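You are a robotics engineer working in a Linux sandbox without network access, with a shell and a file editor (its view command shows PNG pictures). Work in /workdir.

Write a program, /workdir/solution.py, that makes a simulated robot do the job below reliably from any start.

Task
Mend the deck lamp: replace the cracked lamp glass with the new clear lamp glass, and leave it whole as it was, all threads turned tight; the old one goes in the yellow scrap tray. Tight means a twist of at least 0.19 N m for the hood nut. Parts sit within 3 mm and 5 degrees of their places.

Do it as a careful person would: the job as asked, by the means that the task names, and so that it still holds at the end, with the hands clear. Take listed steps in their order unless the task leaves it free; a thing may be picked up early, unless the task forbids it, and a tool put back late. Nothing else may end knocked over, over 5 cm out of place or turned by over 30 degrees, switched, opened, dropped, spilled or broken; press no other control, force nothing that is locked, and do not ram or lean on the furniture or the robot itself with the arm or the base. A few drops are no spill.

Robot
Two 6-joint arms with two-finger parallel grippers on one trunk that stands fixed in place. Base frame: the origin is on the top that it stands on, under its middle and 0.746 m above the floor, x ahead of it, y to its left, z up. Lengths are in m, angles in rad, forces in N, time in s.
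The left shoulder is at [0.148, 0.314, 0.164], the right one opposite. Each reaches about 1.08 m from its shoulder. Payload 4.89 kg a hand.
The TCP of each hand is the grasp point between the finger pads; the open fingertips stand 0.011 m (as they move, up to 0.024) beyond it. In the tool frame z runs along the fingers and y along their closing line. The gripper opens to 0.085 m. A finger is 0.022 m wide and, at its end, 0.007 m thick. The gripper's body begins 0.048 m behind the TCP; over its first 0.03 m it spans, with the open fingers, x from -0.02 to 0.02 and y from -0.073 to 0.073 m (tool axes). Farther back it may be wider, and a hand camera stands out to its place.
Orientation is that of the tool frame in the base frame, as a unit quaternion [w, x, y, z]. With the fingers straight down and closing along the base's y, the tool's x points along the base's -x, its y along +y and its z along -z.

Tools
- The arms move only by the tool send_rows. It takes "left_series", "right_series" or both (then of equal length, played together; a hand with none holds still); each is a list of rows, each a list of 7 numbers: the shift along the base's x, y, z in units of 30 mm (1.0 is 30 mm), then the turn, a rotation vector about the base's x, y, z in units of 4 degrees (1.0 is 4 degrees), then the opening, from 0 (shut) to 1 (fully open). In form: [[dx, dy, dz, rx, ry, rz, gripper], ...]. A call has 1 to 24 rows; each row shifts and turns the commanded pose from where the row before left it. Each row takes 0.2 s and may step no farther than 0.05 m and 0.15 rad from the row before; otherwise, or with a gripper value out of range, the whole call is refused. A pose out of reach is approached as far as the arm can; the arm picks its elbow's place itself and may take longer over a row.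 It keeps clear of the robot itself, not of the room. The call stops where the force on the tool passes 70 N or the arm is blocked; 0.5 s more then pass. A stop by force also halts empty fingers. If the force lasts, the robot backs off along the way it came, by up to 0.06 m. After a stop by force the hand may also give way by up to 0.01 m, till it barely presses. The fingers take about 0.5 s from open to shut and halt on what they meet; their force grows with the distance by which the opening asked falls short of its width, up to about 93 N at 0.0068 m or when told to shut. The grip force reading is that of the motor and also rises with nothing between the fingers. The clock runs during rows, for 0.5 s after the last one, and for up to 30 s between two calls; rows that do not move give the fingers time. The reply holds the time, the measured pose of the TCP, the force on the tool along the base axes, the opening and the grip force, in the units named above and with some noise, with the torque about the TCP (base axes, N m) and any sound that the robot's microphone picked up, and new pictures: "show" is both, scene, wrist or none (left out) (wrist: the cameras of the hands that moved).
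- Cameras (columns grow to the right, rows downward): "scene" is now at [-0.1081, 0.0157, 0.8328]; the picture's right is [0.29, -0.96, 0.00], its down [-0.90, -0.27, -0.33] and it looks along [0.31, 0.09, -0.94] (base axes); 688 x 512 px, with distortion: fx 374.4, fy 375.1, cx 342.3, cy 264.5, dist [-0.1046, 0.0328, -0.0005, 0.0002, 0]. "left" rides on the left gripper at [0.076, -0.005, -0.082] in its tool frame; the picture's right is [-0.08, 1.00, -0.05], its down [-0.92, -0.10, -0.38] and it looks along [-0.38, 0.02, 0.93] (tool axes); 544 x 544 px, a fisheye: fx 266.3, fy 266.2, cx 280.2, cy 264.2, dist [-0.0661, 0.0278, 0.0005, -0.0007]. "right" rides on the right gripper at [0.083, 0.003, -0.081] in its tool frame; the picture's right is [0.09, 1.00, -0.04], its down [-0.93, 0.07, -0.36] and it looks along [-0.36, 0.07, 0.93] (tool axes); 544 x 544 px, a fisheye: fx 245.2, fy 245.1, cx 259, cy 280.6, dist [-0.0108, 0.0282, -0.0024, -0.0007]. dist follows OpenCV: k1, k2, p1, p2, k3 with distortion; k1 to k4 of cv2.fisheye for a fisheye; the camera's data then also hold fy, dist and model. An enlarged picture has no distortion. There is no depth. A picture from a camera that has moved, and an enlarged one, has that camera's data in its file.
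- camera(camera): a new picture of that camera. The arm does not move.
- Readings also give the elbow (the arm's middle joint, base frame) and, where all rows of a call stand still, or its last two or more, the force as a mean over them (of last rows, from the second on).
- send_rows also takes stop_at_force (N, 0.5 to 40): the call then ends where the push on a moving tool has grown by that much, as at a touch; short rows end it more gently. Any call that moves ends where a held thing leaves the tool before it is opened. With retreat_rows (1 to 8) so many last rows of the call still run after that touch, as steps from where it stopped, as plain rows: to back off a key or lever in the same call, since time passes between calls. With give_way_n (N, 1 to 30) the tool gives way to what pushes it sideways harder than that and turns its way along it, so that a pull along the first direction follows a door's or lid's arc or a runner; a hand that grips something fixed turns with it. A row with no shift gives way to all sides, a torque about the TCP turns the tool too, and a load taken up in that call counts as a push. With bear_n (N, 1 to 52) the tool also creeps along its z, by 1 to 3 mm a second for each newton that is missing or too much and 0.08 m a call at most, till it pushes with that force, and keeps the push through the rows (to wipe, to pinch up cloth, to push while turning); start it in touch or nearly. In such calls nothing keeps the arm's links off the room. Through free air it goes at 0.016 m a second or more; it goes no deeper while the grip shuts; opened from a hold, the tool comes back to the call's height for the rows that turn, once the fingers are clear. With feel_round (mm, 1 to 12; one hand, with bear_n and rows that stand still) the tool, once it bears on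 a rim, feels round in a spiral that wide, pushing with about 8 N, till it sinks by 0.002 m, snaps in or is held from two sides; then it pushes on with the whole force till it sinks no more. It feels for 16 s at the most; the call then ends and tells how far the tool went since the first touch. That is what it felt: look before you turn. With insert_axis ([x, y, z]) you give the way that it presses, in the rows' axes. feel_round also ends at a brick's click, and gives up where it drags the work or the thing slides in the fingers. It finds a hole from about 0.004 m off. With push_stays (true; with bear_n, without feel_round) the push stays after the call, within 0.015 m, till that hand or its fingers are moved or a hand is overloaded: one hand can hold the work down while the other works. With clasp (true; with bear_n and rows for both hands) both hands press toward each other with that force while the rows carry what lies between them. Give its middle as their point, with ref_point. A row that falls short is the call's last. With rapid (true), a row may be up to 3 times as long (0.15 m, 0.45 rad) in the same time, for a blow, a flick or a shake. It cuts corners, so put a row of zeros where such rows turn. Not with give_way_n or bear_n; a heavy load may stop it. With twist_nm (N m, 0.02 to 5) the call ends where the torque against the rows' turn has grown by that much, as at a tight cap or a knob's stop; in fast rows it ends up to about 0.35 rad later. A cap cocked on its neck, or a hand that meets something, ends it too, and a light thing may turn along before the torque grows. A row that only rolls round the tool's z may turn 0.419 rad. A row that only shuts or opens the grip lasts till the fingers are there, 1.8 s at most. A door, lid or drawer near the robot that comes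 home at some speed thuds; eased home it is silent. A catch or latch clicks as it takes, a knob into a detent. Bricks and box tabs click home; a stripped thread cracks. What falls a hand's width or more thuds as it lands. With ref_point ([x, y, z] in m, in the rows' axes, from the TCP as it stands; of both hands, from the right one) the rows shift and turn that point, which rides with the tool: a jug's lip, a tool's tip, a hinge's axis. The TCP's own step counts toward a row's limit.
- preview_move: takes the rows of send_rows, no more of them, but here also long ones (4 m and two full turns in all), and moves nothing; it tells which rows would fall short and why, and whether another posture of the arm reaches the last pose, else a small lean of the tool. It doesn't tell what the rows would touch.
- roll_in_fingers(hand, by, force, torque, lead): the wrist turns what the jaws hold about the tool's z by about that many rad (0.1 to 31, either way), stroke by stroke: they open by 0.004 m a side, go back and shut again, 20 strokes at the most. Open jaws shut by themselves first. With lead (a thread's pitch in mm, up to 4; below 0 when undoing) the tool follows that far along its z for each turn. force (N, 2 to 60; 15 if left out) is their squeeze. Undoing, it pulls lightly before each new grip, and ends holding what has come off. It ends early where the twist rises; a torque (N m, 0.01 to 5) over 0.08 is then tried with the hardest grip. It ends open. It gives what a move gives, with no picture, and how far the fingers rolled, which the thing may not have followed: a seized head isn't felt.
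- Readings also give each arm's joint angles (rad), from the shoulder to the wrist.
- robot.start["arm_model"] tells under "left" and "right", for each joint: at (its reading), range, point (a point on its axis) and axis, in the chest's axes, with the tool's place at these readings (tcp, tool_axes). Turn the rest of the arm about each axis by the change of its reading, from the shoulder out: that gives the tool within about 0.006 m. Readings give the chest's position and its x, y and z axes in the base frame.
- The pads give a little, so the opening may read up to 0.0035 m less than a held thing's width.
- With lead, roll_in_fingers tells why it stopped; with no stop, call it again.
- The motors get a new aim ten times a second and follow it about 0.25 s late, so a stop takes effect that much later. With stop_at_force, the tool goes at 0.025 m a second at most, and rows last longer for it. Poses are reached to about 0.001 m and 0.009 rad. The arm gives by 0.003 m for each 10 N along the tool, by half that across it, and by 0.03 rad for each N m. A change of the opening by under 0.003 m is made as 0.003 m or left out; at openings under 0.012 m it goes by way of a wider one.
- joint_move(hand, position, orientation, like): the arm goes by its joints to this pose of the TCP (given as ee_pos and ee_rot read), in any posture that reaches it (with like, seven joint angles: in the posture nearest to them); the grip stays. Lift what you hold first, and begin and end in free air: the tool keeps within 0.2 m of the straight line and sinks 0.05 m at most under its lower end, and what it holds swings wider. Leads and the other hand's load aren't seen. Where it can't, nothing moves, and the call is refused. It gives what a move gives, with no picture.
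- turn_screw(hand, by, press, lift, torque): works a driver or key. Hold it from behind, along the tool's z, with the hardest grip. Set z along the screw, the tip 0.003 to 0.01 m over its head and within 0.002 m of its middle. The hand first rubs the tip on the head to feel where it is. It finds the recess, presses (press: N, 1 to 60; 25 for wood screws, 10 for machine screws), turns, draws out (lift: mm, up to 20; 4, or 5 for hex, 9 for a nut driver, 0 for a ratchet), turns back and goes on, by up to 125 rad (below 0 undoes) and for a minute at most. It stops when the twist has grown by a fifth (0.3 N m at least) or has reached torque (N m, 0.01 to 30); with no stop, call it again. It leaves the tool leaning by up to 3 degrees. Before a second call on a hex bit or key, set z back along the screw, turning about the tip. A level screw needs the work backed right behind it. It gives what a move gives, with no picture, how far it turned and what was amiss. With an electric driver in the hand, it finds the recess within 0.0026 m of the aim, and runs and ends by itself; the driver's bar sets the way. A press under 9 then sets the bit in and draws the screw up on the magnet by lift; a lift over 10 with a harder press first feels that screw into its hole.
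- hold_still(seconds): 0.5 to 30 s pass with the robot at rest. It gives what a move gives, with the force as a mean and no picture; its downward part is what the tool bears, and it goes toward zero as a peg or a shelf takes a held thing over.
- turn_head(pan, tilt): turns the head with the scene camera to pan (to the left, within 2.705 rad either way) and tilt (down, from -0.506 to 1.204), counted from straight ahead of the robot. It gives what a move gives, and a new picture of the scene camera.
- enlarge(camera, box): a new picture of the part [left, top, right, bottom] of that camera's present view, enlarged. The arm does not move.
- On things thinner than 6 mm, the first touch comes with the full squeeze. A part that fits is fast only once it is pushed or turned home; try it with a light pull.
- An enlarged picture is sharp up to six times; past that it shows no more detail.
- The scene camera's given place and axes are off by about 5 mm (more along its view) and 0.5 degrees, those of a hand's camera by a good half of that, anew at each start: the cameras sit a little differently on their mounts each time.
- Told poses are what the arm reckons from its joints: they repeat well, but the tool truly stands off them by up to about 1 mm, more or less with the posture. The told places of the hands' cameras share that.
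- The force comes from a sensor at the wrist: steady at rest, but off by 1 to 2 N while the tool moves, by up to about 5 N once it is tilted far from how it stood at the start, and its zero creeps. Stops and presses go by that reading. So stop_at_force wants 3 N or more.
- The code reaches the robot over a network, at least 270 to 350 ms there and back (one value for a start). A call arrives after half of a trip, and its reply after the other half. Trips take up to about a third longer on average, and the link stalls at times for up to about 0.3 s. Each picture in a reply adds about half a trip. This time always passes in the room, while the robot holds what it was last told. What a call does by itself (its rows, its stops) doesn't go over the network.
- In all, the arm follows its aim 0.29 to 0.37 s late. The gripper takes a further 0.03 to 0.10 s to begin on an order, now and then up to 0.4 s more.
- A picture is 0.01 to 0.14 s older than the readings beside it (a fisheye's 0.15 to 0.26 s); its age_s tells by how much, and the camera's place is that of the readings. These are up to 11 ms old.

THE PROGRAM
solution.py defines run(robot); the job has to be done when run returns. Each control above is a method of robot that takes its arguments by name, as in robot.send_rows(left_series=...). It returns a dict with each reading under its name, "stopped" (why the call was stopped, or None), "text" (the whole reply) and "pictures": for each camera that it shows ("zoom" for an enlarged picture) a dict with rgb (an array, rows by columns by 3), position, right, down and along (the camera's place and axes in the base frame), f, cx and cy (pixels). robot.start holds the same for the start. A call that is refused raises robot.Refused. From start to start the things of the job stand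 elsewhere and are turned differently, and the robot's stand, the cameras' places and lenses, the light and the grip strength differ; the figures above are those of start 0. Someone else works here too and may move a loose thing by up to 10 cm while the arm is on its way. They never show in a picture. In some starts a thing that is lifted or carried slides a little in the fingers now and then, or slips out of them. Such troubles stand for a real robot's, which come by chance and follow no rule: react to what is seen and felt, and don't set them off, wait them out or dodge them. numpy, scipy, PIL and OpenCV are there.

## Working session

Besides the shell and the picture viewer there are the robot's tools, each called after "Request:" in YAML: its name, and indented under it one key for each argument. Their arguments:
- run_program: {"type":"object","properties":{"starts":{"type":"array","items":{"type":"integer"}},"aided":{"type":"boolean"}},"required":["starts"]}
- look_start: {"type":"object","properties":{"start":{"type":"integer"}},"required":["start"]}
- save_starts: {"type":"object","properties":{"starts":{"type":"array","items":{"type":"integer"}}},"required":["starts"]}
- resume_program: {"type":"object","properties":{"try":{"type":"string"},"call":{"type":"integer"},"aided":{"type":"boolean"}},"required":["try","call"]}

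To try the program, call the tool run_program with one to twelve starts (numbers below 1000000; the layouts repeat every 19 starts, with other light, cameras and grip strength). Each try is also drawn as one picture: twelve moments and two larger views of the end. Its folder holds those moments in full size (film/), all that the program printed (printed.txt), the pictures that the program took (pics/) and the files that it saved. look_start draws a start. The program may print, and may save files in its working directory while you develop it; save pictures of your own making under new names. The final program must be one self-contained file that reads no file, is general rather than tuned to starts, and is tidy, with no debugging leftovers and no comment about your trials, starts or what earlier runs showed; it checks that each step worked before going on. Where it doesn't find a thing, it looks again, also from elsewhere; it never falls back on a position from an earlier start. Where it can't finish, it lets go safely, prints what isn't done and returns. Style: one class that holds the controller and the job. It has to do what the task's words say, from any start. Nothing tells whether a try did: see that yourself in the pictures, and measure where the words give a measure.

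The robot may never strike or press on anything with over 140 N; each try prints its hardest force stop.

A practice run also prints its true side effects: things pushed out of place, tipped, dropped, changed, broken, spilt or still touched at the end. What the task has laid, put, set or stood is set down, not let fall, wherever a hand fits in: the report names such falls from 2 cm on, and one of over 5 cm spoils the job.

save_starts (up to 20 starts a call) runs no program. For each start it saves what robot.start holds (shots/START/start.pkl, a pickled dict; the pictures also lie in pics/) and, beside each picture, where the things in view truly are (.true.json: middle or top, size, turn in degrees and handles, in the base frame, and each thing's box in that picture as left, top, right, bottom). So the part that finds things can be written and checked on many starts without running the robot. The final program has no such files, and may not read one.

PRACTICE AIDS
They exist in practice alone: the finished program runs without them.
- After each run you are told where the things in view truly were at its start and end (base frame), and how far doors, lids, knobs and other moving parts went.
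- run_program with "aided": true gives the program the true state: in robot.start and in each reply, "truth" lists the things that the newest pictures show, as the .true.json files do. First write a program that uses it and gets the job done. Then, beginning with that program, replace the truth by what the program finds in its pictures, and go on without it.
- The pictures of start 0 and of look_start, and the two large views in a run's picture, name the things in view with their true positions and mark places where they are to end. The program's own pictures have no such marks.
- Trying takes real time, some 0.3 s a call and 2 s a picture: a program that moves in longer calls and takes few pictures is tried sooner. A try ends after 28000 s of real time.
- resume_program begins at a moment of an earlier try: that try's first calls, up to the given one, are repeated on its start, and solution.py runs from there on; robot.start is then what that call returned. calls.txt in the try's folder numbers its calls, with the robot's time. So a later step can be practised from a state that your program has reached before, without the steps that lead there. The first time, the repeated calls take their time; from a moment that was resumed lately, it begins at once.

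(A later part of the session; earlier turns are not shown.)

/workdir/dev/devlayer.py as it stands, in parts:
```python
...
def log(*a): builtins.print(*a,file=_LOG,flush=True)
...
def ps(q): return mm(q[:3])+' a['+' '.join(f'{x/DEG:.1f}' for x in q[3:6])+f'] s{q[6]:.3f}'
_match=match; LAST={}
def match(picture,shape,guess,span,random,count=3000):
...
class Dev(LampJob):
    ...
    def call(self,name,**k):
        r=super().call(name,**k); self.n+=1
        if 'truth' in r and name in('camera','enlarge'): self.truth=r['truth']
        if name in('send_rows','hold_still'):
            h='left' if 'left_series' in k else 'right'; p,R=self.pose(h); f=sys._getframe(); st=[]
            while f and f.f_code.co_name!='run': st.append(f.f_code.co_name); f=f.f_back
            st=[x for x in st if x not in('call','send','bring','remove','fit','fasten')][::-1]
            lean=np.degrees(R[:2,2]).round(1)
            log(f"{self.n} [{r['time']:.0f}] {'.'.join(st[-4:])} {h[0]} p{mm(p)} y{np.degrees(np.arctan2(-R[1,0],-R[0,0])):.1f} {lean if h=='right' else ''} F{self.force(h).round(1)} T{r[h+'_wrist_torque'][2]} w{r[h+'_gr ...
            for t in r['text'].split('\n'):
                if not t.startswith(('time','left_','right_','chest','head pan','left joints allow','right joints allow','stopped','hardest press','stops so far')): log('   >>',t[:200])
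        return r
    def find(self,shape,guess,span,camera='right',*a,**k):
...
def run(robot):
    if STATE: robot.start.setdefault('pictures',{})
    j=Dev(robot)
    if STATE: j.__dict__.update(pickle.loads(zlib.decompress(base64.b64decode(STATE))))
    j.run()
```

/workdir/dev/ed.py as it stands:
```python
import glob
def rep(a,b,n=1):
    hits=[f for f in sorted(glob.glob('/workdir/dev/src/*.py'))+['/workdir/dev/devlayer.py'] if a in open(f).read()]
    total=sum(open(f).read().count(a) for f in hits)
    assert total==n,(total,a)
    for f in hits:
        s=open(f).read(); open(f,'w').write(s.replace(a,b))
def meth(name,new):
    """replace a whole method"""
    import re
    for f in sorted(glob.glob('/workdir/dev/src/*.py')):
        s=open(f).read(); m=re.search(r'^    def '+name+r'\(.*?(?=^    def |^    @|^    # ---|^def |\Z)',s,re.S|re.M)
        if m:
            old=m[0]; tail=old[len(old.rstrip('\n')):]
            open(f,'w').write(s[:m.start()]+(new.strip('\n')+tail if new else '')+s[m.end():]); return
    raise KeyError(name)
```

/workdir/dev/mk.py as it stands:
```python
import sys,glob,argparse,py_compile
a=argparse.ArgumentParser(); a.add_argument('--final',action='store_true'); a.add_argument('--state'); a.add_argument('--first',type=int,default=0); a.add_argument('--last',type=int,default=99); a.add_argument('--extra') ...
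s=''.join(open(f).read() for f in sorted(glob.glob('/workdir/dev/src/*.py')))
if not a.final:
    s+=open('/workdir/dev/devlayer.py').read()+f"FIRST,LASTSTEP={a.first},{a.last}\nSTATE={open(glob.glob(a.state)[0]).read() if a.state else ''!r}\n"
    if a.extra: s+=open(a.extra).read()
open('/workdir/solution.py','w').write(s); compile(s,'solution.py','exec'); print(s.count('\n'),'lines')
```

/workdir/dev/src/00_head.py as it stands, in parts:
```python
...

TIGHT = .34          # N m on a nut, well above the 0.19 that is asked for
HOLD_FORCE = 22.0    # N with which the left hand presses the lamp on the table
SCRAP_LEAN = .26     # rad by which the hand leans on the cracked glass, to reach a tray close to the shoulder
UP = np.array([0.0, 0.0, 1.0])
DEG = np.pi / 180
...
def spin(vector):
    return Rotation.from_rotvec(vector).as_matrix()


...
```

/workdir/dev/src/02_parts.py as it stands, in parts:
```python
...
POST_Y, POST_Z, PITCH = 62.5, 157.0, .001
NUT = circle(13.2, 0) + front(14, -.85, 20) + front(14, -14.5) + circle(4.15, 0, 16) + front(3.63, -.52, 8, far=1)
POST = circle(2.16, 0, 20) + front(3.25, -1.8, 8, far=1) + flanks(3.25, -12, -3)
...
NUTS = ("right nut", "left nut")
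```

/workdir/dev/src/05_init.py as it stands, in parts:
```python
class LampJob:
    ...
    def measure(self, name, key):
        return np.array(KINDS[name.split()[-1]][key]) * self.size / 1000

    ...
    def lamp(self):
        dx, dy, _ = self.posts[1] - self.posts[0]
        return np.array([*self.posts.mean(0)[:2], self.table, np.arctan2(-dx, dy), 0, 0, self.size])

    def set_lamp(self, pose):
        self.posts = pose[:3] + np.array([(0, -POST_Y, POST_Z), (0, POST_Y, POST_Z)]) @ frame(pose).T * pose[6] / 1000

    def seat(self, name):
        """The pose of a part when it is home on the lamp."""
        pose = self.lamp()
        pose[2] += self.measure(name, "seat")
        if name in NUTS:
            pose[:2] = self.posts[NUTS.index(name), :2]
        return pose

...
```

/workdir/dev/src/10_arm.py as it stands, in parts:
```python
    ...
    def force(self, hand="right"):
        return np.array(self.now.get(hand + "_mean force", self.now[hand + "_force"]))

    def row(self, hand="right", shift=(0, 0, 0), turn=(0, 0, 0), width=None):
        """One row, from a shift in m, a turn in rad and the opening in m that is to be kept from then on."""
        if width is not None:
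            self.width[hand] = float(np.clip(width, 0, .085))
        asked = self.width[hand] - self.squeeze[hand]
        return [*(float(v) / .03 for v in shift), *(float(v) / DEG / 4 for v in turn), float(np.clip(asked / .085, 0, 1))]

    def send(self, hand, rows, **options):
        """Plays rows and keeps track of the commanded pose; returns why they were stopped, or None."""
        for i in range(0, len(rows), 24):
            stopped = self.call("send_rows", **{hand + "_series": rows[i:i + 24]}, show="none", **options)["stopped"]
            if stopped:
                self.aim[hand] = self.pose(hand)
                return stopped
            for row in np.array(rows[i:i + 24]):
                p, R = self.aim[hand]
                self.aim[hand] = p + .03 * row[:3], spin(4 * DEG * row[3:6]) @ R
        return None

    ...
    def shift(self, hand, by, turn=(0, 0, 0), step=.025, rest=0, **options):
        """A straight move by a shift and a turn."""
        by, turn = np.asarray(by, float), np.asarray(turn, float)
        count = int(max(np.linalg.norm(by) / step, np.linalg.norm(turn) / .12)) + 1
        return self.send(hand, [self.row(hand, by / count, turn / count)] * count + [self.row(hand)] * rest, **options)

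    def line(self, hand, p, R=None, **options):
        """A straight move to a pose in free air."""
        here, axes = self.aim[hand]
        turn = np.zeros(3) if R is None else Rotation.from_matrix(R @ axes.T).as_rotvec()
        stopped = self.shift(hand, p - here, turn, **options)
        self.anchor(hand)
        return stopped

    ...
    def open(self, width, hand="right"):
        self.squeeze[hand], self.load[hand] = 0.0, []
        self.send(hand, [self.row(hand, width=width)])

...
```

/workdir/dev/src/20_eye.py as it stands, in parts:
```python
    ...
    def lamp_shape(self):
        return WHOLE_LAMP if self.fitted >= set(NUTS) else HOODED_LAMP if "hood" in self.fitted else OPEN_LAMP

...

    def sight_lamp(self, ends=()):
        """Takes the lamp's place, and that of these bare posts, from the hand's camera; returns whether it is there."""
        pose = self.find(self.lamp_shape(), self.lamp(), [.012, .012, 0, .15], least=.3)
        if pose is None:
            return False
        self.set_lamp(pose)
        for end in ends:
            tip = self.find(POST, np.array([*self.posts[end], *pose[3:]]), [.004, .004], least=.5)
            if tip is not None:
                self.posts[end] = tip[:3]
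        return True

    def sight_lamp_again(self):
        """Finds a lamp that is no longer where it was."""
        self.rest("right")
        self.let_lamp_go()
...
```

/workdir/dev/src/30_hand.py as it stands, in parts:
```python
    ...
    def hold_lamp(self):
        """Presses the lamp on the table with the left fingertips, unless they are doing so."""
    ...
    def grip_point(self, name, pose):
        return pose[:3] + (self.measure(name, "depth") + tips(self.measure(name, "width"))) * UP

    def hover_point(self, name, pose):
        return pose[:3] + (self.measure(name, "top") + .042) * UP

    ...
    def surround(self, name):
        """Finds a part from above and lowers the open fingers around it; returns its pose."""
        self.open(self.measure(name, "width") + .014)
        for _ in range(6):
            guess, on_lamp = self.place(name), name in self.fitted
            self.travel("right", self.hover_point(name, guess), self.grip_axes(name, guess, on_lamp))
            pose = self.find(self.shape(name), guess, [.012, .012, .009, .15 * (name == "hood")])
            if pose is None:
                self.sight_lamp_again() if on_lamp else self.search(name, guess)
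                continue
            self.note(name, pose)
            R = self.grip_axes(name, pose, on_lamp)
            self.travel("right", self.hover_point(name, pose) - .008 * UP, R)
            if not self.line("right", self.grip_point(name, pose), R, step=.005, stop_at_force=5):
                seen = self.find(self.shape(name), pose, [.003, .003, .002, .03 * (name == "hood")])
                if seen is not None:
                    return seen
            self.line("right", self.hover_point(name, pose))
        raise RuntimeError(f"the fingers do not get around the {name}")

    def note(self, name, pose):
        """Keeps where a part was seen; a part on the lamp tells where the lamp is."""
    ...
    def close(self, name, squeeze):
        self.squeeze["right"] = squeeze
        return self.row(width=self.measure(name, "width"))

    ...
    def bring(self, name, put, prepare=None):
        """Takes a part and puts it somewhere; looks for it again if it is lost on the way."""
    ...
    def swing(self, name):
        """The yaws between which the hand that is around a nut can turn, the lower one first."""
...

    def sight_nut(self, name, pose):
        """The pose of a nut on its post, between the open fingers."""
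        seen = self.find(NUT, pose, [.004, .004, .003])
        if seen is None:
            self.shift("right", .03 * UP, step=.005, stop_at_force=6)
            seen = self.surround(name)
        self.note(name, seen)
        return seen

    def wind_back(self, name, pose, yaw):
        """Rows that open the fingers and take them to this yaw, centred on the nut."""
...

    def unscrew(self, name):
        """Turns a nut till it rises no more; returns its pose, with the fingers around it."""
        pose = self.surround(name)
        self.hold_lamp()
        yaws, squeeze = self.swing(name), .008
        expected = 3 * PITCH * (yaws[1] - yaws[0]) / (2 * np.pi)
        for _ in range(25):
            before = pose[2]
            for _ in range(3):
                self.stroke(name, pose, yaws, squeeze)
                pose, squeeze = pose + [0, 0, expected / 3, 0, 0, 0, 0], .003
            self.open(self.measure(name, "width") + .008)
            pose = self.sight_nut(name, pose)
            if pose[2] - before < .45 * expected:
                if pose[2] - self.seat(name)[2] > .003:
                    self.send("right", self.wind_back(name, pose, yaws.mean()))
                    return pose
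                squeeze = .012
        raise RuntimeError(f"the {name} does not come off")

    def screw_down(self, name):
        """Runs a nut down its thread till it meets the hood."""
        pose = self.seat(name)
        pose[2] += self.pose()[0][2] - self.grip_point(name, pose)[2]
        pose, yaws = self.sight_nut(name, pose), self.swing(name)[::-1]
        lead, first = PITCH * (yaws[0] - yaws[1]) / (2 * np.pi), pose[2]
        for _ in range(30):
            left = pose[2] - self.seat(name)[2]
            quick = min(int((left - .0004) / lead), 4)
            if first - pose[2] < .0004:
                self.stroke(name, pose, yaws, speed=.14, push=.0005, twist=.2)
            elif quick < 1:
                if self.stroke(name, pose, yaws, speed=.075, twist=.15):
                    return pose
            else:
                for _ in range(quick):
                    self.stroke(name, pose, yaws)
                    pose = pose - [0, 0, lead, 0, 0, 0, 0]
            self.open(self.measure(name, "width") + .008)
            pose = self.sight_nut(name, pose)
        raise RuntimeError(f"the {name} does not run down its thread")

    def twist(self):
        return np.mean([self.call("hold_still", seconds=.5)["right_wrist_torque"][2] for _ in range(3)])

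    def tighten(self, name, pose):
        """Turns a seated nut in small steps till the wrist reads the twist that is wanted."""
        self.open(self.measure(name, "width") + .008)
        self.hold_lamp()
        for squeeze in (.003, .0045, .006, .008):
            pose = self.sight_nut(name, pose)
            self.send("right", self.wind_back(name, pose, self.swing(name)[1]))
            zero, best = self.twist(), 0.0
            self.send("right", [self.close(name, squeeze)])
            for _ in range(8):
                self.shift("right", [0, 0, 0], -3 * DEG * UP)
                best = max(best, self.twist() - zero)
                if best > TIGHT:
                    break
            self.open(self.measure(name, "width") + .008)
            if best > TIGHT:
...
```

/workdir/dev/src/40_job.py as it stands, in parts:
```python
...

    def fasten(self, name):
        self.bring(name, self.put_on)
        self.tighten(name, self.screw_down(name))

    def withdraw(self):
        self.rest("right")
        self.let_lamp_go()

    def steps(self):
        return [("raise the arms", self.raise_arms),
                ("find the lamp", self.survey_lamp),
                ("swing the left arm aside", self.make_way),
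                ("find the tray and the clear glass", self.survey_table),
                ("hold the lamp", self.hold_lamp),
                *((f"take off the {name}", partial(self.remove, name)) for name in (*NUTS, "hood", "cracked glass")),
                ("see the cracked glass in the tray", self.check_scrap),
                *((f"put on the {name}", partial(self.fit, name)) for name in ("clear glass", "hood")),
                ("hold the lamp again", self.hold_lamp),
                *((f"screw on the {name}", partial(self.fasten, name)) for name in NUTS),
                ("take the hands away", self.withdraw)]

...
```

```bash
cd /workdir/dev; grep -r "held thing left" ../runs/*/printed.txt ../runs/*/log.txt | cut -c1-200 | head -8; cat > p.py <<'E'
from ed import *
rep("TIGHT = .34 ","TIGHT = .32 ")
meth("sight_nut",'''
    def sight_nut(self, name, pose, jolted=False):
        """Opens the fingers around a nut on its post and returns its pose; after a jolt, they come down on it anew."""
        jolted = jolted or np.linalg.norm(self.pose()[0] - self.grip_point(name, pose)) > .0035
        self.open(self.measure(name, "width") + (.014 if jolted else .008))
        seen = None if jolted else self.find(NUT, pose, [.004, .004, .003])
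        if seen is None:
            self.shift("right", .03 * UP, step=.005, stop_at_force=30)
            seen = self.surround(name)
        self.note(name, seen)
        return seen
''')
meth("stroke",'''
    def twist(self):
        return self.now["right_wrist_torque"][2]

    def turn(self, name, pose, yaws, rounds, squeeze=.003, slowly=False, push=0.0, **limit):
        """Turns a nut by strokes from one yaw to the other; returns its pose and whether it met resistance."""
        angle = yaws[1] - yaws[0]
        lead, steps = PITCH * angle / (2 * np.pi), int(abs(angle) / (.075 if slowly else .41)) + 1
        for _ in range(max(int(rounds * PITCH / abs(lead)), 1)):
            rows = self.wind_back(name, pose, yaws[0]) + [self.close(name, squeeze)]
            stroke = [self.row(shift=slowly * (lead - push) / steps * UP, turn=angle / steps * UP)] * steps
            stopped = self.send("right", rows) or self.send("right", stroke, **limit) if slowly else self.send("right", rows + stroke)
            pose, resisted = pose + [0, 0, lead, 0, 0, 0, 0], bool(stopped) or self.twist() > .1
            if resisted or np.linalg.norm(self.pose()[0] - self.aim["right"][0]) > .0035:
                break
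        return self.sight_nut(name, pose, stopped and "torque" not in stopped), resisted
''')
meth("unscrew",'''
    def unscrew(self, name):
        """Turns a nut till it rises no more; returns its pose, with the fingers around it."""
        self.hold_lamp()
        pose = self.surround(name)
        yaws = self.swing(name)
        for squeeze in SQUEEZES:
            pose = self.turn(name, pose, yaws, 0, squeeze, slowly=True)[0]
            for _ in range(14):
                before = pose[2]
                pose = self.turn(name, pose, yaws, 1)[0]
                if pose[2] - before < .38 * PITCH:
                    break
            if pose[2] - self.seat(name)[2] > .003:
                self.send("right", self.wind_back(name, pose, yaws.mean()))
                return pose
        raise RuntimeError(f"the {name} does not come off")
''')
import re
f='src/30_hand.py'; s=open(f).read(); s=s[:s.index("    def screw_down(")]+'''    def screw_down(self, name):
        """Runs the nut between the fingers down its thread and tightens it."""
        pose = self.seat(name)
        pose[2] += self.pose()[0][2] - self.grip_point(name, pose)[2]
        pose, yaws = self.sight_nut(name, pose), self.swing(name)[::-1]
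        first = pose[2]
        for _ in range(30):
            left = (pose[2] - self.seat(name)[2]) / PITCH
            if left > 2 and first - pose[2] < .4 * PITCH:
                pose, resisted = self.turn(name, pose, yaws, .3, slowly=True, push=.0005, twist_nm=.15)
            elif left > .8:
                pose, resisted = self.turn(name, pose, yaws, min(left - .5, 1.1))
            else:
                pose, resisted = self.turn(name, pose, yaws, .3, slowly=True, twist_nm=.15)
            if resisted and pose[2] - self.seat(name)[2] > .002:
                pose = self.turn(name, pose, yaws[::-1], .3, slowly=True)[0]
            elif resisted and self.tighten(name, pose):
                return
        raise RuntimeError(f"the {name} does not run down its thread")

    def tighten(self, name, pose):
        """Turns a nut in small steps till the wrist reads the twist that is wanted; returns False if it still runs free."""
        yaw, best = self.swing(name)[1], 0.0
        for squeeze in SQUEEZES:
            self.send("right", self.wind_back(name, pose, yaw))
            zero, twists = self.twist(), [0.0, 0.0]
            stopped = self.send("right", [self.close(name, squeeze)])
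            while not stopped and len(twists) < 7 and sorted(twists)[-2] < TIGHT:
                stopped = self.shift("right", [0, 0, 0], -3 * DEG * UP)
                twists.append(0.0 if stopped else self.twist() - zero)
            pose, best = self.sight_nut(name, pose, stopped), max(best, sorted(twists)[-2])
            if best < .08 and not stopped:
                return False
            if best >= TIGHT:
                break
        if best < .75 * TIGHT:
            raise RuntimeError(f"the {name} does not get tight")
        self.line("right", self.hover_point(name, pose), step=.012)
        return True
'''; open(f,'w').write(s)
rep("""SCRAP_LEAN =""","""SQUEEZES = (.004, .006, .007, .008, .01)    # m by which the jaws are asked into a nut, if it slips in them
SCRAP_LEAN =""")
meth("fasten",'''
    def fasten(self, name):
        self.hold_lamp()
        self.bring(name, self.put_on)
        self.hold_lamp()
        self.screw_down(name)

    def try_nut(self, name):
        """Feels that a nut is still tight."""
        self.hold_lamp()
        if not self.tighten(name, self.surround(name)):
            self.screw_down(name)
''')
rep("""                ("hold the lamp", self.hold_lamp),
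""","")
rep("""                ("hold the lamp again", self.hold_lamp),
""","")
rep("""                ("take the hands away",""","""                (f"try the {NUTS[0]} once more", partial(self.try_nut, NUTS[0])),
                ("take the hands away",""")
meth("sight_lamp",'''
    def sight_lamp(self, ends=()):
        """Takes the lamp's place, and that of these bare posts, from the hand's camera; returns whether it is there."""
        pose = self.find(self.lamp_shape(), self.lamp(), [.012, .012, 0, .15], least=.3)
        if pose is not None:
            self.set_lamp(pose)
        reach, missed = .01 if pose is None else .004, not ends
        for end in ends:
            tip = self.find(POST, np.array([*self.posts[end], *self.lamp()[3:]]), [reach, reach], least=.5)
            if tip is None:
                missed = True
            else:
                self.posts[end] = tip[:3]
        return pose is not None or not missed
''')
E
python3 p.py; grep -n "def hold_lamp" -A16 src/30_hand.py
```

```text
../runs/018_start12/log.txt:[184.6] stroke 0.003 right p=[0.137  0.0961 0.1495] yaw=138.7 F=[-0.3 -0.4  0.4] T=[-0.02, -0.04, -0.03] w=0.0229 g=8.9 stop=stopped in row 10 (right hand): the held thing 
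../runs/018_start12/log.txt:   >> stopped in row 10 (right hand): the held thing left the tool; the commanded pose is now the measured one
../runs/018_start12/log.txt:[189.3] stroke 0.003 right p=[0.1368 0.0961 0.1502] yaw=138.8 F=[0.2 0.  0.4] T=[0.0, 0.06, 0.02] w=0.0229 g=7.7 stop=stopped in row 10 (right hand): the held thing left th
../runs/018_start12/log.txt:   >> stopped in row 10 (right hand): the held thing left the tool; the commanded pose is now the measured one
../runs/018_start6/log.txt:[88.3] stroke 0.002 right p=[0.1358 0.0756 0.1665] yaw=43.0 F=[ 0.6 -0.4  0.6] T=[-0.04, 0.01, 0.03] w=0.0281 g=17.3 stop=stopped in row 10 (right hand): the held thing left
../runs/018_start6/log.txt:   >> stopped in row 10 (right hand): the held thing left the tool; the commanded pose is now the measured one
../runs/018_start6/log.txt:[113.3] stroke 0.004 right p=[0.1347 0.0759 0.1658] yaw=54.4 F=[-2.  -1.6  0. ] T=[0.06, 0.04, 0.04] w=0.0228 g=0.3 stop=stopped in row 10 (right hand): the held thing left 
../runs/018_start6/log.txt:   >> stopped in row 10 (right hand): the held thing left the tool; the commanded pose is now the measured one
32:    def hold_lamp(self):
33-        """Presses the lamp on the table with the left fingertips, unless they are doing so."""
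34-        if self.unloaded is not None and self.press():
35-            return
36-        for p, R in self.holds():
37-            self.let_lamp_go(rest=False)
38-            self.open(0, "left")
39-            if not self.travel("left", p + .012 * UP, R, needed=False):
40-                continue
41-            self.shift("left", [0, 0, 0], rest=2)
42-            self.unloaded = self.force("left")
43-            touched = self.shift("left", -.022 * UP, step=.002, stop_at_force=4)
44-            if touched and self.press():
45-                return
46-        raise RuntimeError("the left hand cannot hold the lamp")
47-
48-    def press(self):
```

```bash
cd /workdir/dev; cat > p.py <<'E'
from ed import *
meth("turn",'''
    def turn(self, name, pose, yaws, rounds, squeeze=.003, slowly=False, push=0.0, **limit):
        """Turns a nut by strokes from one yaw to the other; returns its pose and whether it met resistance."""
        angle = yaws[1] - yaws[0]
        lead, steps = PITCH * angle / (2 * np.pi), int(abs(angle) / (.075 if slowly else .41)) + 1
        for _ in range(max(int(rounds * PITCH / abs(lead)), 1)):
            rows = self.wind_back(name, pose, yaws[0]) + [self.close(name, squeeze)]
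            stroke = [self.row(shift=slowly * (lead - push) / steps * UP, turn=angle / steps * UP)] * steps
            if slowly:
                stopped = self.send("right", rows) or self.send("right", stroke, **limit)
            else:
                stopped = self.send("right", rows + stroke)
            pose, resisted = pose + [0, 0, lead, 0, 0, 0, 0], "torque" in stopped or self.twist() > .1
            if resisted or self.jolted():
                break
        return self.sight_nut(name, pose), resisted
''')
meth("sight_nut",'''
    def jolted(self):
        """Whether the right hand has met something hard or has been pushed off its aim."""
        met = any(word in (self.now.get("stopped") or "") for word in ("limit", "blocked"))
        return met or np.linalg.norm(self.pose()[0] - self.aim["right"][0]) > .0035

    def sight_nut(self, name, pose):
        """Opens the fingers around a nut on its post and returns its pose; after a jolt, they come down on it anew."""
        jolted = self.jolted()
        self.open(self.measure(name, "width") + (.014 if jolted else .008))
        seen = None if jolted else self.find(NUT, pose, [.004, .004, .003])
        if seen is None:
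            self.shift("right", .03 * UP, step=.005)
            seen = self.surround(name)
        self.note(name, seen)
        return seen
''')
rep("self.sight_nut(name, pose, stopped), max","self.sight_nut(name, pose), max")
rep('''returns why they were stopped, or None."""''','''returns why they were stopped, if they were."""''')
rep("""                self.aim[hand] = p + .03 * row[:3], spin(4 * DEG * row[3:6]) @ R
        return None""","""                self.aim[hand] = p + .03 * row[:3], spin(4 * DEG * row[3:6]) @ R
        return \"\"""")
rep("""        self.bring(name, self.put_on)
        self.hold_lamp()
""","""        self.bring(name, self.put_on)
""")
rep("""        self.hold_lamp()
        if not self.tighten""","""        if not self.tighten""")
rep("""        yaw, best = self.swing(name)[1], 0.0
""","""        self.hold_lamp()
        yaw, best = self.swing(name)[1], 0.0
""")
rep("""            for t in r['text']""","""            if h=='right' and self.unloaded is not None and self.n%10==0: log('      L',(self.force('left')-self.unloaded).round(1))
            for t in r['text']""")
rep("""        if 'truth' in r and name in('camera','enlarge'): self.truth=r['truth']
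""","""        if 'truth' in r and name in('camera','enlarge'):
            self.truth=r['truth']
            for t in self.truth:
                c=np.array(t.get('centre',t.get('top')))
                if 'nut' not in t['name']:
                    o=SEEN.setdefault(t['name'],c)
                    if np.linalg.norm(o-c)>.008 and abs(o[2]-c[2])<.003: log('  TRUEMOVED',t['name'],o,c)
                    SEEN[t['name']]=c
""")
rep("_match=match; LAST={}","_match=match; LAST={}; SEEN={}")
rep("""    j=Dev(robot)
""","""    j=Dev(robot)
    for t in robot.start.get('truth',[]): SEEN[t['name']]=np.array(t.get('centre',t.get('top')))
""")
E
python3 p.py; python3 mk.py
```

```text
1376 lines
```

Request:
run_program:
  starts: [7,19,21,22,24,25,27,29,31,34]
  aided: true

```text
start 7: the program ran to its end; ended at 1063 s after 483 calls; force stops 0; side effects: none; picture: runs/030_start7/film.png
truly, at the start (base frame, m): clear lamp glass middle [0.075, 0.229, 0.033], turned -85.0 degrees; lamp hood middle [0.138, 0.04, 0.135], turned -94.0 degrees; hood nut middle [0.142, 0.094, 0.125], turned -94.0 degrees; hood nut middle [0.134, -0.014, 0.125], turned -94.0 degrees; cracked lamp glass middle [0.138, 0.04, 0.076], turned -94.0 degrees; yellow scrap tray top [0.057, -0.234, -0.001], turned -96.0 degrees
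truly, at the end (base frame, m): clear lamp glass middle [0.14, 0.034, 0.076], turned -90.0 degrees; lamp hood middle [0.142, 0.034, 0.135], turned -94.0 degrees; hood nut middle [0.144, 0.089, 0.125], turned -146.0 degrees; hood nut middle [0.137, -0.019, 0.125], turned -64.0 degrees; cracked lamp glass middle [0.028, -0.221, 0.036], turned -60.0 degrees; yellow scrap tray top [0.057, -0.234, -0.001], turned -96.0 degrees
The lamp is mended and the cracked glass is in the tray.

start 19: the program ran to its end; ended at 629 s after 294 calls; force stops 0; side effects: none; picture: runs/030_start19/film.png
truly, at the start (base frame, m): clear lamp glass middle [0.023, 0.291, 0.032], turned -46.0 degrees; lamp hood middle [0.024, 0.153, 0.136], turned -84.0 degrees; hood nut middle [0.017, 0.207, 0.126], turned -84.0 degrees; hood nut middle [0.03, 0.098, 0.126], turned -84.0 degrees; cracked lamp glass middle [0.024, 0.152, 0.076], turned -83.0 degrees; yellow scrap tray top [0.171, -0.118, -0.002], turned -91.0 degrees
truly, at the end (base frame, m): clear lamp glass middle [0.023, 0.291, 0.032], turned -46.0 degrees; lamp hood middle [0.359, -0.064, 0.023], turned -150.0 degrees; hood nut middle [0.184, 0.16, 0.001], turned -22.0 degrees; hood nut middle [0.168, 0.064, 0.001], turned -82.0 degrees; cracked lamp glass middle [0.168, -0.115, 0.036], turned -71.0 degrees; yellow scrap tray top [0.171, -0.118, -0.002], turned -91.0 degrees; deck lamp middle [0.036, 0.129, 0.063], turned -83.0 degrees; leaflet middle [0.354, 0.244, 0.119], turned -85.0 degrees
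Stopped: the clear glass could not be moved. Not done: put on the clear glass; put on the hood; screw on the right nut; screw on the left nut; try the right nut once more; take the hands away.

start 21: the program ran to its end; ended at 944 s after 379 calls; force stops 0; side effects: dl tank was pushed out of place; picture: runs/030_start21/film.png
truly, at the start (base frame, m): clear lamp glass middle [0.262, 0.318, 0.037], turned -65.0 degrees; lamp hood middle [0.137, 0.129, 0.146], turned -94.0 degrees; hood nut middle [0.142, 0.187, 0.136], turned -94.0 degrees; hood nut middle [0.133, 0.072, 0.136], turned -94.0 degrees; cracked lamp glass middle [0.137, 0.129, 0.083], turned -94.0 degrees; yellow scrap tray top [0.177, -0.057, 0.002], turned -97.0 degrees; leaflet middle [0.427, 0.07, 0.14], turned -102.0 degrees; scrap tray middle [0.177, -0.057, 0.014], turned -97.0 degrees; deck lamp middle [0.137, 0.129, 0.07], turned -94.0 degrees
truly, at the end (base frame, m): clear lamp glass middle [0.193, 0.077, 0.083], turned -151.0 degrees; lamp hood middle [0.191, 0.077, 0.146], turned -176.0 degrees; hood nut middle [0.312, -0.24, 0.005], turned 112.0 degrees; hood nut middle [0.134, 0.072, 0.136], turned -29.0 degrees; cracked lamp glass middle [0.172, -0.07, 0.042], turned -88.0 degrees; yellow scrap tray top [0.174, -0.07, 0.002], turned -95.0 degrees; deck lamp middle [0.192, 0.076, 0.07], turned -176.0 degrees; scrap tray middle [0.174, -0.07, 0.014], turned -95.0 degrees; leaflet middle [0.427, 0.07, 0.14], turned -102.0 degrees
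Stopped: the left hand cannot hold the lamp. Not done: screw on the right nut; screw on the left nut; try the right nut once more; take the hands away.

start 22: the program ran to its end; ended at 778 s after 375 calls; force stops 0; side effects: dl tank was pushed out of place; picture: runs/030_start22/film.png
truly, at the start (base frame, m): clear lamp glass middle [0.142, 0.208, 0.04], turned -124.0 degrees; lamp hood middle [0.137, 0.054, 0.154], turned -91.0 degrees; hood nut middle [0.138, 0.115, 0.143], turned -91.0 degrees; hood nut middle [0.137, -0.006, 0.143], turned -91.0 degrees; cracked lamp glass middle [0.137, 0.054, 0.088], turned -91.0 degrees; yellow scrap tray top [0.095, -0.238, 0.003], turned -105.0 degrees; leaflet middle [0.476, 0.133, 0.123], turned -91.0 degrees
truly, at the end (base frame, m): clear lamp glass middle [0.201, -0.005, 0.088], turned 125.0 degrees; lamp hood middle [0.2, -0.006, 0.154], turned -171.0 degrees; hood nut middle [0.28, -0.048, 0.006], turned 81.0 degrees; hood nut middle [0.141, -0.015, 0.143], turned -50.0 degrees; cracked lamp glass middle [0.081, -0.208, 0.044], turned -90.0 degrees; yellow scrap tray top [0.095, -0.238, 0.003], turned -105.0 degrees; deck lamp middle [0.201, -0.006, 0.074], turned -171.0 degrees; scrap tray middle [0.095, -0.238, 0.014], turned -105.0 degrees; leaflet middle [0.476, 0.133, 0.123], turned -91.0 degrees
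Stopped: the right nut does not get tight. Not done: screw on the right nut; screw on the left nut; try the right nut once more; take the hands away.

start 24: the program ran to its end; ended at 852 s after 359 calls; force stops 0; side effects: dl tank was pushed out of place; picture: runs/030_start24/film.png
truly, at the start (base frame, m): clear lamp glass middle [0.076, 0.186, 0.034], turned -101.0 degrees; lamp hood middle [0.142, 0.046, 0.141], turned -94.0 degrees; hood nut middle [0.147, 0.103, 0.131], turned -94.0 degrees; hood nut middle [0.138, -0.011, 0.131], turned -94.0 degrees; cracked lamp glass middle [0.142, 0.046, 0.079], turned -94.0 degrees; yellow scrap tray top [0.124, -0.188, -0.001], turned -88.0 degrees; leaflet middle [0.372, 0.068, 0.126], turned -100.0 degrees
truly, at the end (base frame, m): clear lamp glass middle [0.189, 0.019, 0.079], turned -160.0 degrees; lamp hood middle [0.189, 0.018, 0.141], turned -149.0 degrees; hood nut middle [0.377, -0.24, 0.002], turned -3.0 degrees; hood nut middle [0.141, -0.011, 0.131], turned 150.0 degrees; cracked lamp glass middle [0.124, -0.184, 0.038], turned -90.0 degrees; deck lamp middle [0.189, 0.018, 0.066], turned -149.0 degrees; leaflet middle [0.372, 0.068, 0.126], turned -100.0 degrees; scrap tray middle [0.124, -0.188, 0.009], turned -88.0 degrees
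Stopped: the left hand cannot hold the lamp. Not done: screw on the right nut; screw on the left nut; try the right nut once more; take the hands away.

start 25: the program ran to its end; ended at 1207 s after 571 calls; force stops 0; side effects: none; picture: runs/030_start25/film.png
truly, at the start (base frame, m): clear lamp glass middle [0.172, 0.339, 0.04], turned -89.0 degrees; lamp hood middle [0.134, 0.138, 0.158], turned -89.0 degrees; hood nut middle [0.133, 0.201, 0.147], turned -89.0 degrees; hood nut middle [0.135, 0.076, 0.147], turned -89.0 degrees; cracked lamp glass middle [0.134, 0.138, 0.089], turned -89.0 degrees; yellow scrap tray top [0.138, -0.152, 0.0], turned -89.0 degrees; leaflet middle [0.433, 0.142, 0.13], turned -89.0 degrees
truly, at the end (base frame, m): clear lamp glass middle [0.135, 0.138, 0.089], turned -109.0 degrees; lamp hood middle [0.135, 0.137, 0.158], turned -90.0 degrees; hood nut middle [0.134, 0.199, 0.147], turned 20.0 degrees; hood nut middle [0.135, 0.074, 0.147], turned -92.0 degrees; cracked lamp glass middle [0.145, -0.147, 0.044], turned -90.0 degrees; yellow scrap tray top [0.138, -0.152, 0.0], turned -89.0 degrees
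The lamp is mended and the cracked glass is in the tray.

start 27: the program ran to its end; ended at 1042 s after 460 calls; force stops 0; side effects: none; picture: runs/030_start27/film.png
truly, at the start (base frame, m): clear lamp glass middle [0.116, 0.224, 0.038], turned -111.0 degrees; lamp hood middle [0.139, 0.039, 0.15], turned -95.0 degrees; hood nut middle [0.144, 0.099, 0.14], turned -95.0 degrees; hood nut middle [0.134, -0.02, 0.14], turned -95.0 degrees; cracked lamp glass middle [0.139, 0.039, 0.085], turned -95.0 degrees; yellow scrap tray top [0.08, -0.248, 0.001], turned -65.0 degrees; leaflet middle [0.468, 0.081, 0.12], turned -86.0 degrees
truly, at the end (base frame, m): clear lamp glass middle [0.139, 0.032, 0.085], turned -119.0 degrees; lamp hood middle [0.139, 0.031, 0.15], turned -98.0 degrees; hood nut middle [0.147, 0.091, 0.14], turned 136.0 degrees; hood nut middle [0.13, -0.026, 0.14], turned -156.0 degrees; cracked lamp glass middle [0.1, -0.224, 0.042], turned -90.0 degrees; yellow scrap tray top [0.08, -0.248, 0.001], turned -65.0 degrees
The lamp is mended and the cracked glass is in the tray.

start 29: the program ran to its end; ended at 889 s after 381 calls; force stops 0; side effects: dl tank was pushed out of place; picture: runs/030_start29/film.png
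truly, at the start (base frame, m): clear lamp glass middle [0.237, 0.158, 0.037], turned -116.0 degrees; lamp hood middle [0.151, 0.033, 0.14], turned -96.0 degrees; hood nut middle [0.156, 0.087, 0.13], turned -96.0 degrees; hood nut middle [0.145, -0.022, 0.13], turned -96.0 degrees; cracked lamp glass middle [0.151, 0.033, 0.08], turned -96.0 degrees; yellow scrap tray top [0.109, -0.202, 0.003], turned -128.0 degrees; leaflet middle [0.437, 0.025, 0.129], turned -107.0 degrees
truly, at the end (base frame, m): clear lamp glass middle [0.195, -0.049, 0.08], turned 122.0 degrees; lamp hood middle [0.194, -0.048, 0.14], turned 148.0 degrees; hood nut middle [0.376, -0.272, 0.006], turned 1.0 degrees; hood nut middle [0.148, -0.021, 0.13], turned 58.0 degrees; cracked lamp glass middle [0.095, -0.184, 0.041], turned -90.0 degrees; yellow scrap tray top [0.109, -0.202, 0.003], turned -128.0 degrees; deck lamp middle [0.195, -0.049, 0.067], turned 148.0 degrees; scrap tray middle [0.109, -0.202, 0.014], turned -128.0 degrees; leaflet middle [0.437, 0.025, 0.129], turned -107.0 degrees
Stopped: the left hand cannot hold the lamp. Not done: screw on the right nut; screw on the left nut; try the right nut once more; take the hands away.

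start 31: the program ran to its end; ended at 630 s after 289 calls; force stops 0; side effects: none; picture: runs/030_start31/film.png
truly, at the start (base frame, m): clear lamp glass middle [0.107, 0.297, 0.033], turned -59.0 degrees; lamp hood middle [0.136, 0.151, 0.136], turned -89.0 degrees; hood nut middle [0.135, 0.205, 0.127], turned -89.0 degrees; hood nut middle [0.138, 0.096, 0.127], turned -89.0 degrees; cracked lamp glass middle [0.136, 0.151, 0.076], turned -89.0 degrees; yellow scrap tray top [0.089, -0.147, -0.001], turned -83.0 degrees; leaflet middle [0.47, 0.209, 0.118], turned -107.0 degrees; deck lamp middle [0.136, 0.151, 0.064], turned -89.0 degrees
truly, at the end (base frame, m): clear lamp glass middle [0.107, 0.297, 0.033], turned -59.0 degrees; lamp hood middle [0.296, -0.047, 0.023], turned -150.0 degrees; hood nut middle [0.264, 0.08, 0.002], turned 3.0 degrees; hood nut middle [0.216, 0.032, 0.002], turned 24.0 degrees; cracked lamp glass middle [0.088, -0.144, 0.037], turned -106.0 degrees; yellow scrap tray top [0.089, -0.147, -0.001], turned -83.0 degrees; deck lamp middle [0.141, 0.151, 0.064], turned -84.0 degrees; leaflet middle [0.47, 0.209, 0.118], turned -107.0 degrees
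Stopped: the clear glass could not be moved. Not done: put on the clear glass; put on the hood; screw on the right nut; screw on the left nut; try the right nut once more; take the hands away.

start 34: the program ran to its end; ended at 1216 s after 538 calls; force stops 0; side effects: none; picture: runs/030_start34/film.png
truly, at the start (base frame, m): clear lamp glass middle [0.183, 0.341, 0.037], turned -100.0 degrees; lamp hood middle [0.108, 0.149, 0.144], turned -92.0 degrees; hood nut middle [0.11, 0.205, 0.134], turned -92.0 degrees; hood nut middle [0.107, 0.093, 0.134], turned -92.0 degrees; cracked lamp glass middle [0.108, 0.149, 0.082], turned -92.0 degrees; yellow scrap tray top [0.082, -0.152, 0.003], turned -79.0 degrees; leaflet middle [0.384, 0.187, 0.122], turned -99.0 degrees
truly, at the end (base frame, m): clear lamp glass middle [0.11, 0.147, 0.082], turned -103.0 degrees; lamp hood middle [0.111, 0.147, 0.144], turned -92.0 degrees; hood nut middle [0.113, 0.204, 0.134], turned 126.0 degrees; hood nut middle [0.108, 0.091, 0.134], turned 130.0 degrees; cracked lamp glass middle [0.081, -0.152, 0.042], turned -90.0 degrees; yellow scrap tray top [0.082, -0.152, 0.003], turned -79.0 degrees
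The lamp is mended and the cracked glass is in the tray.
```

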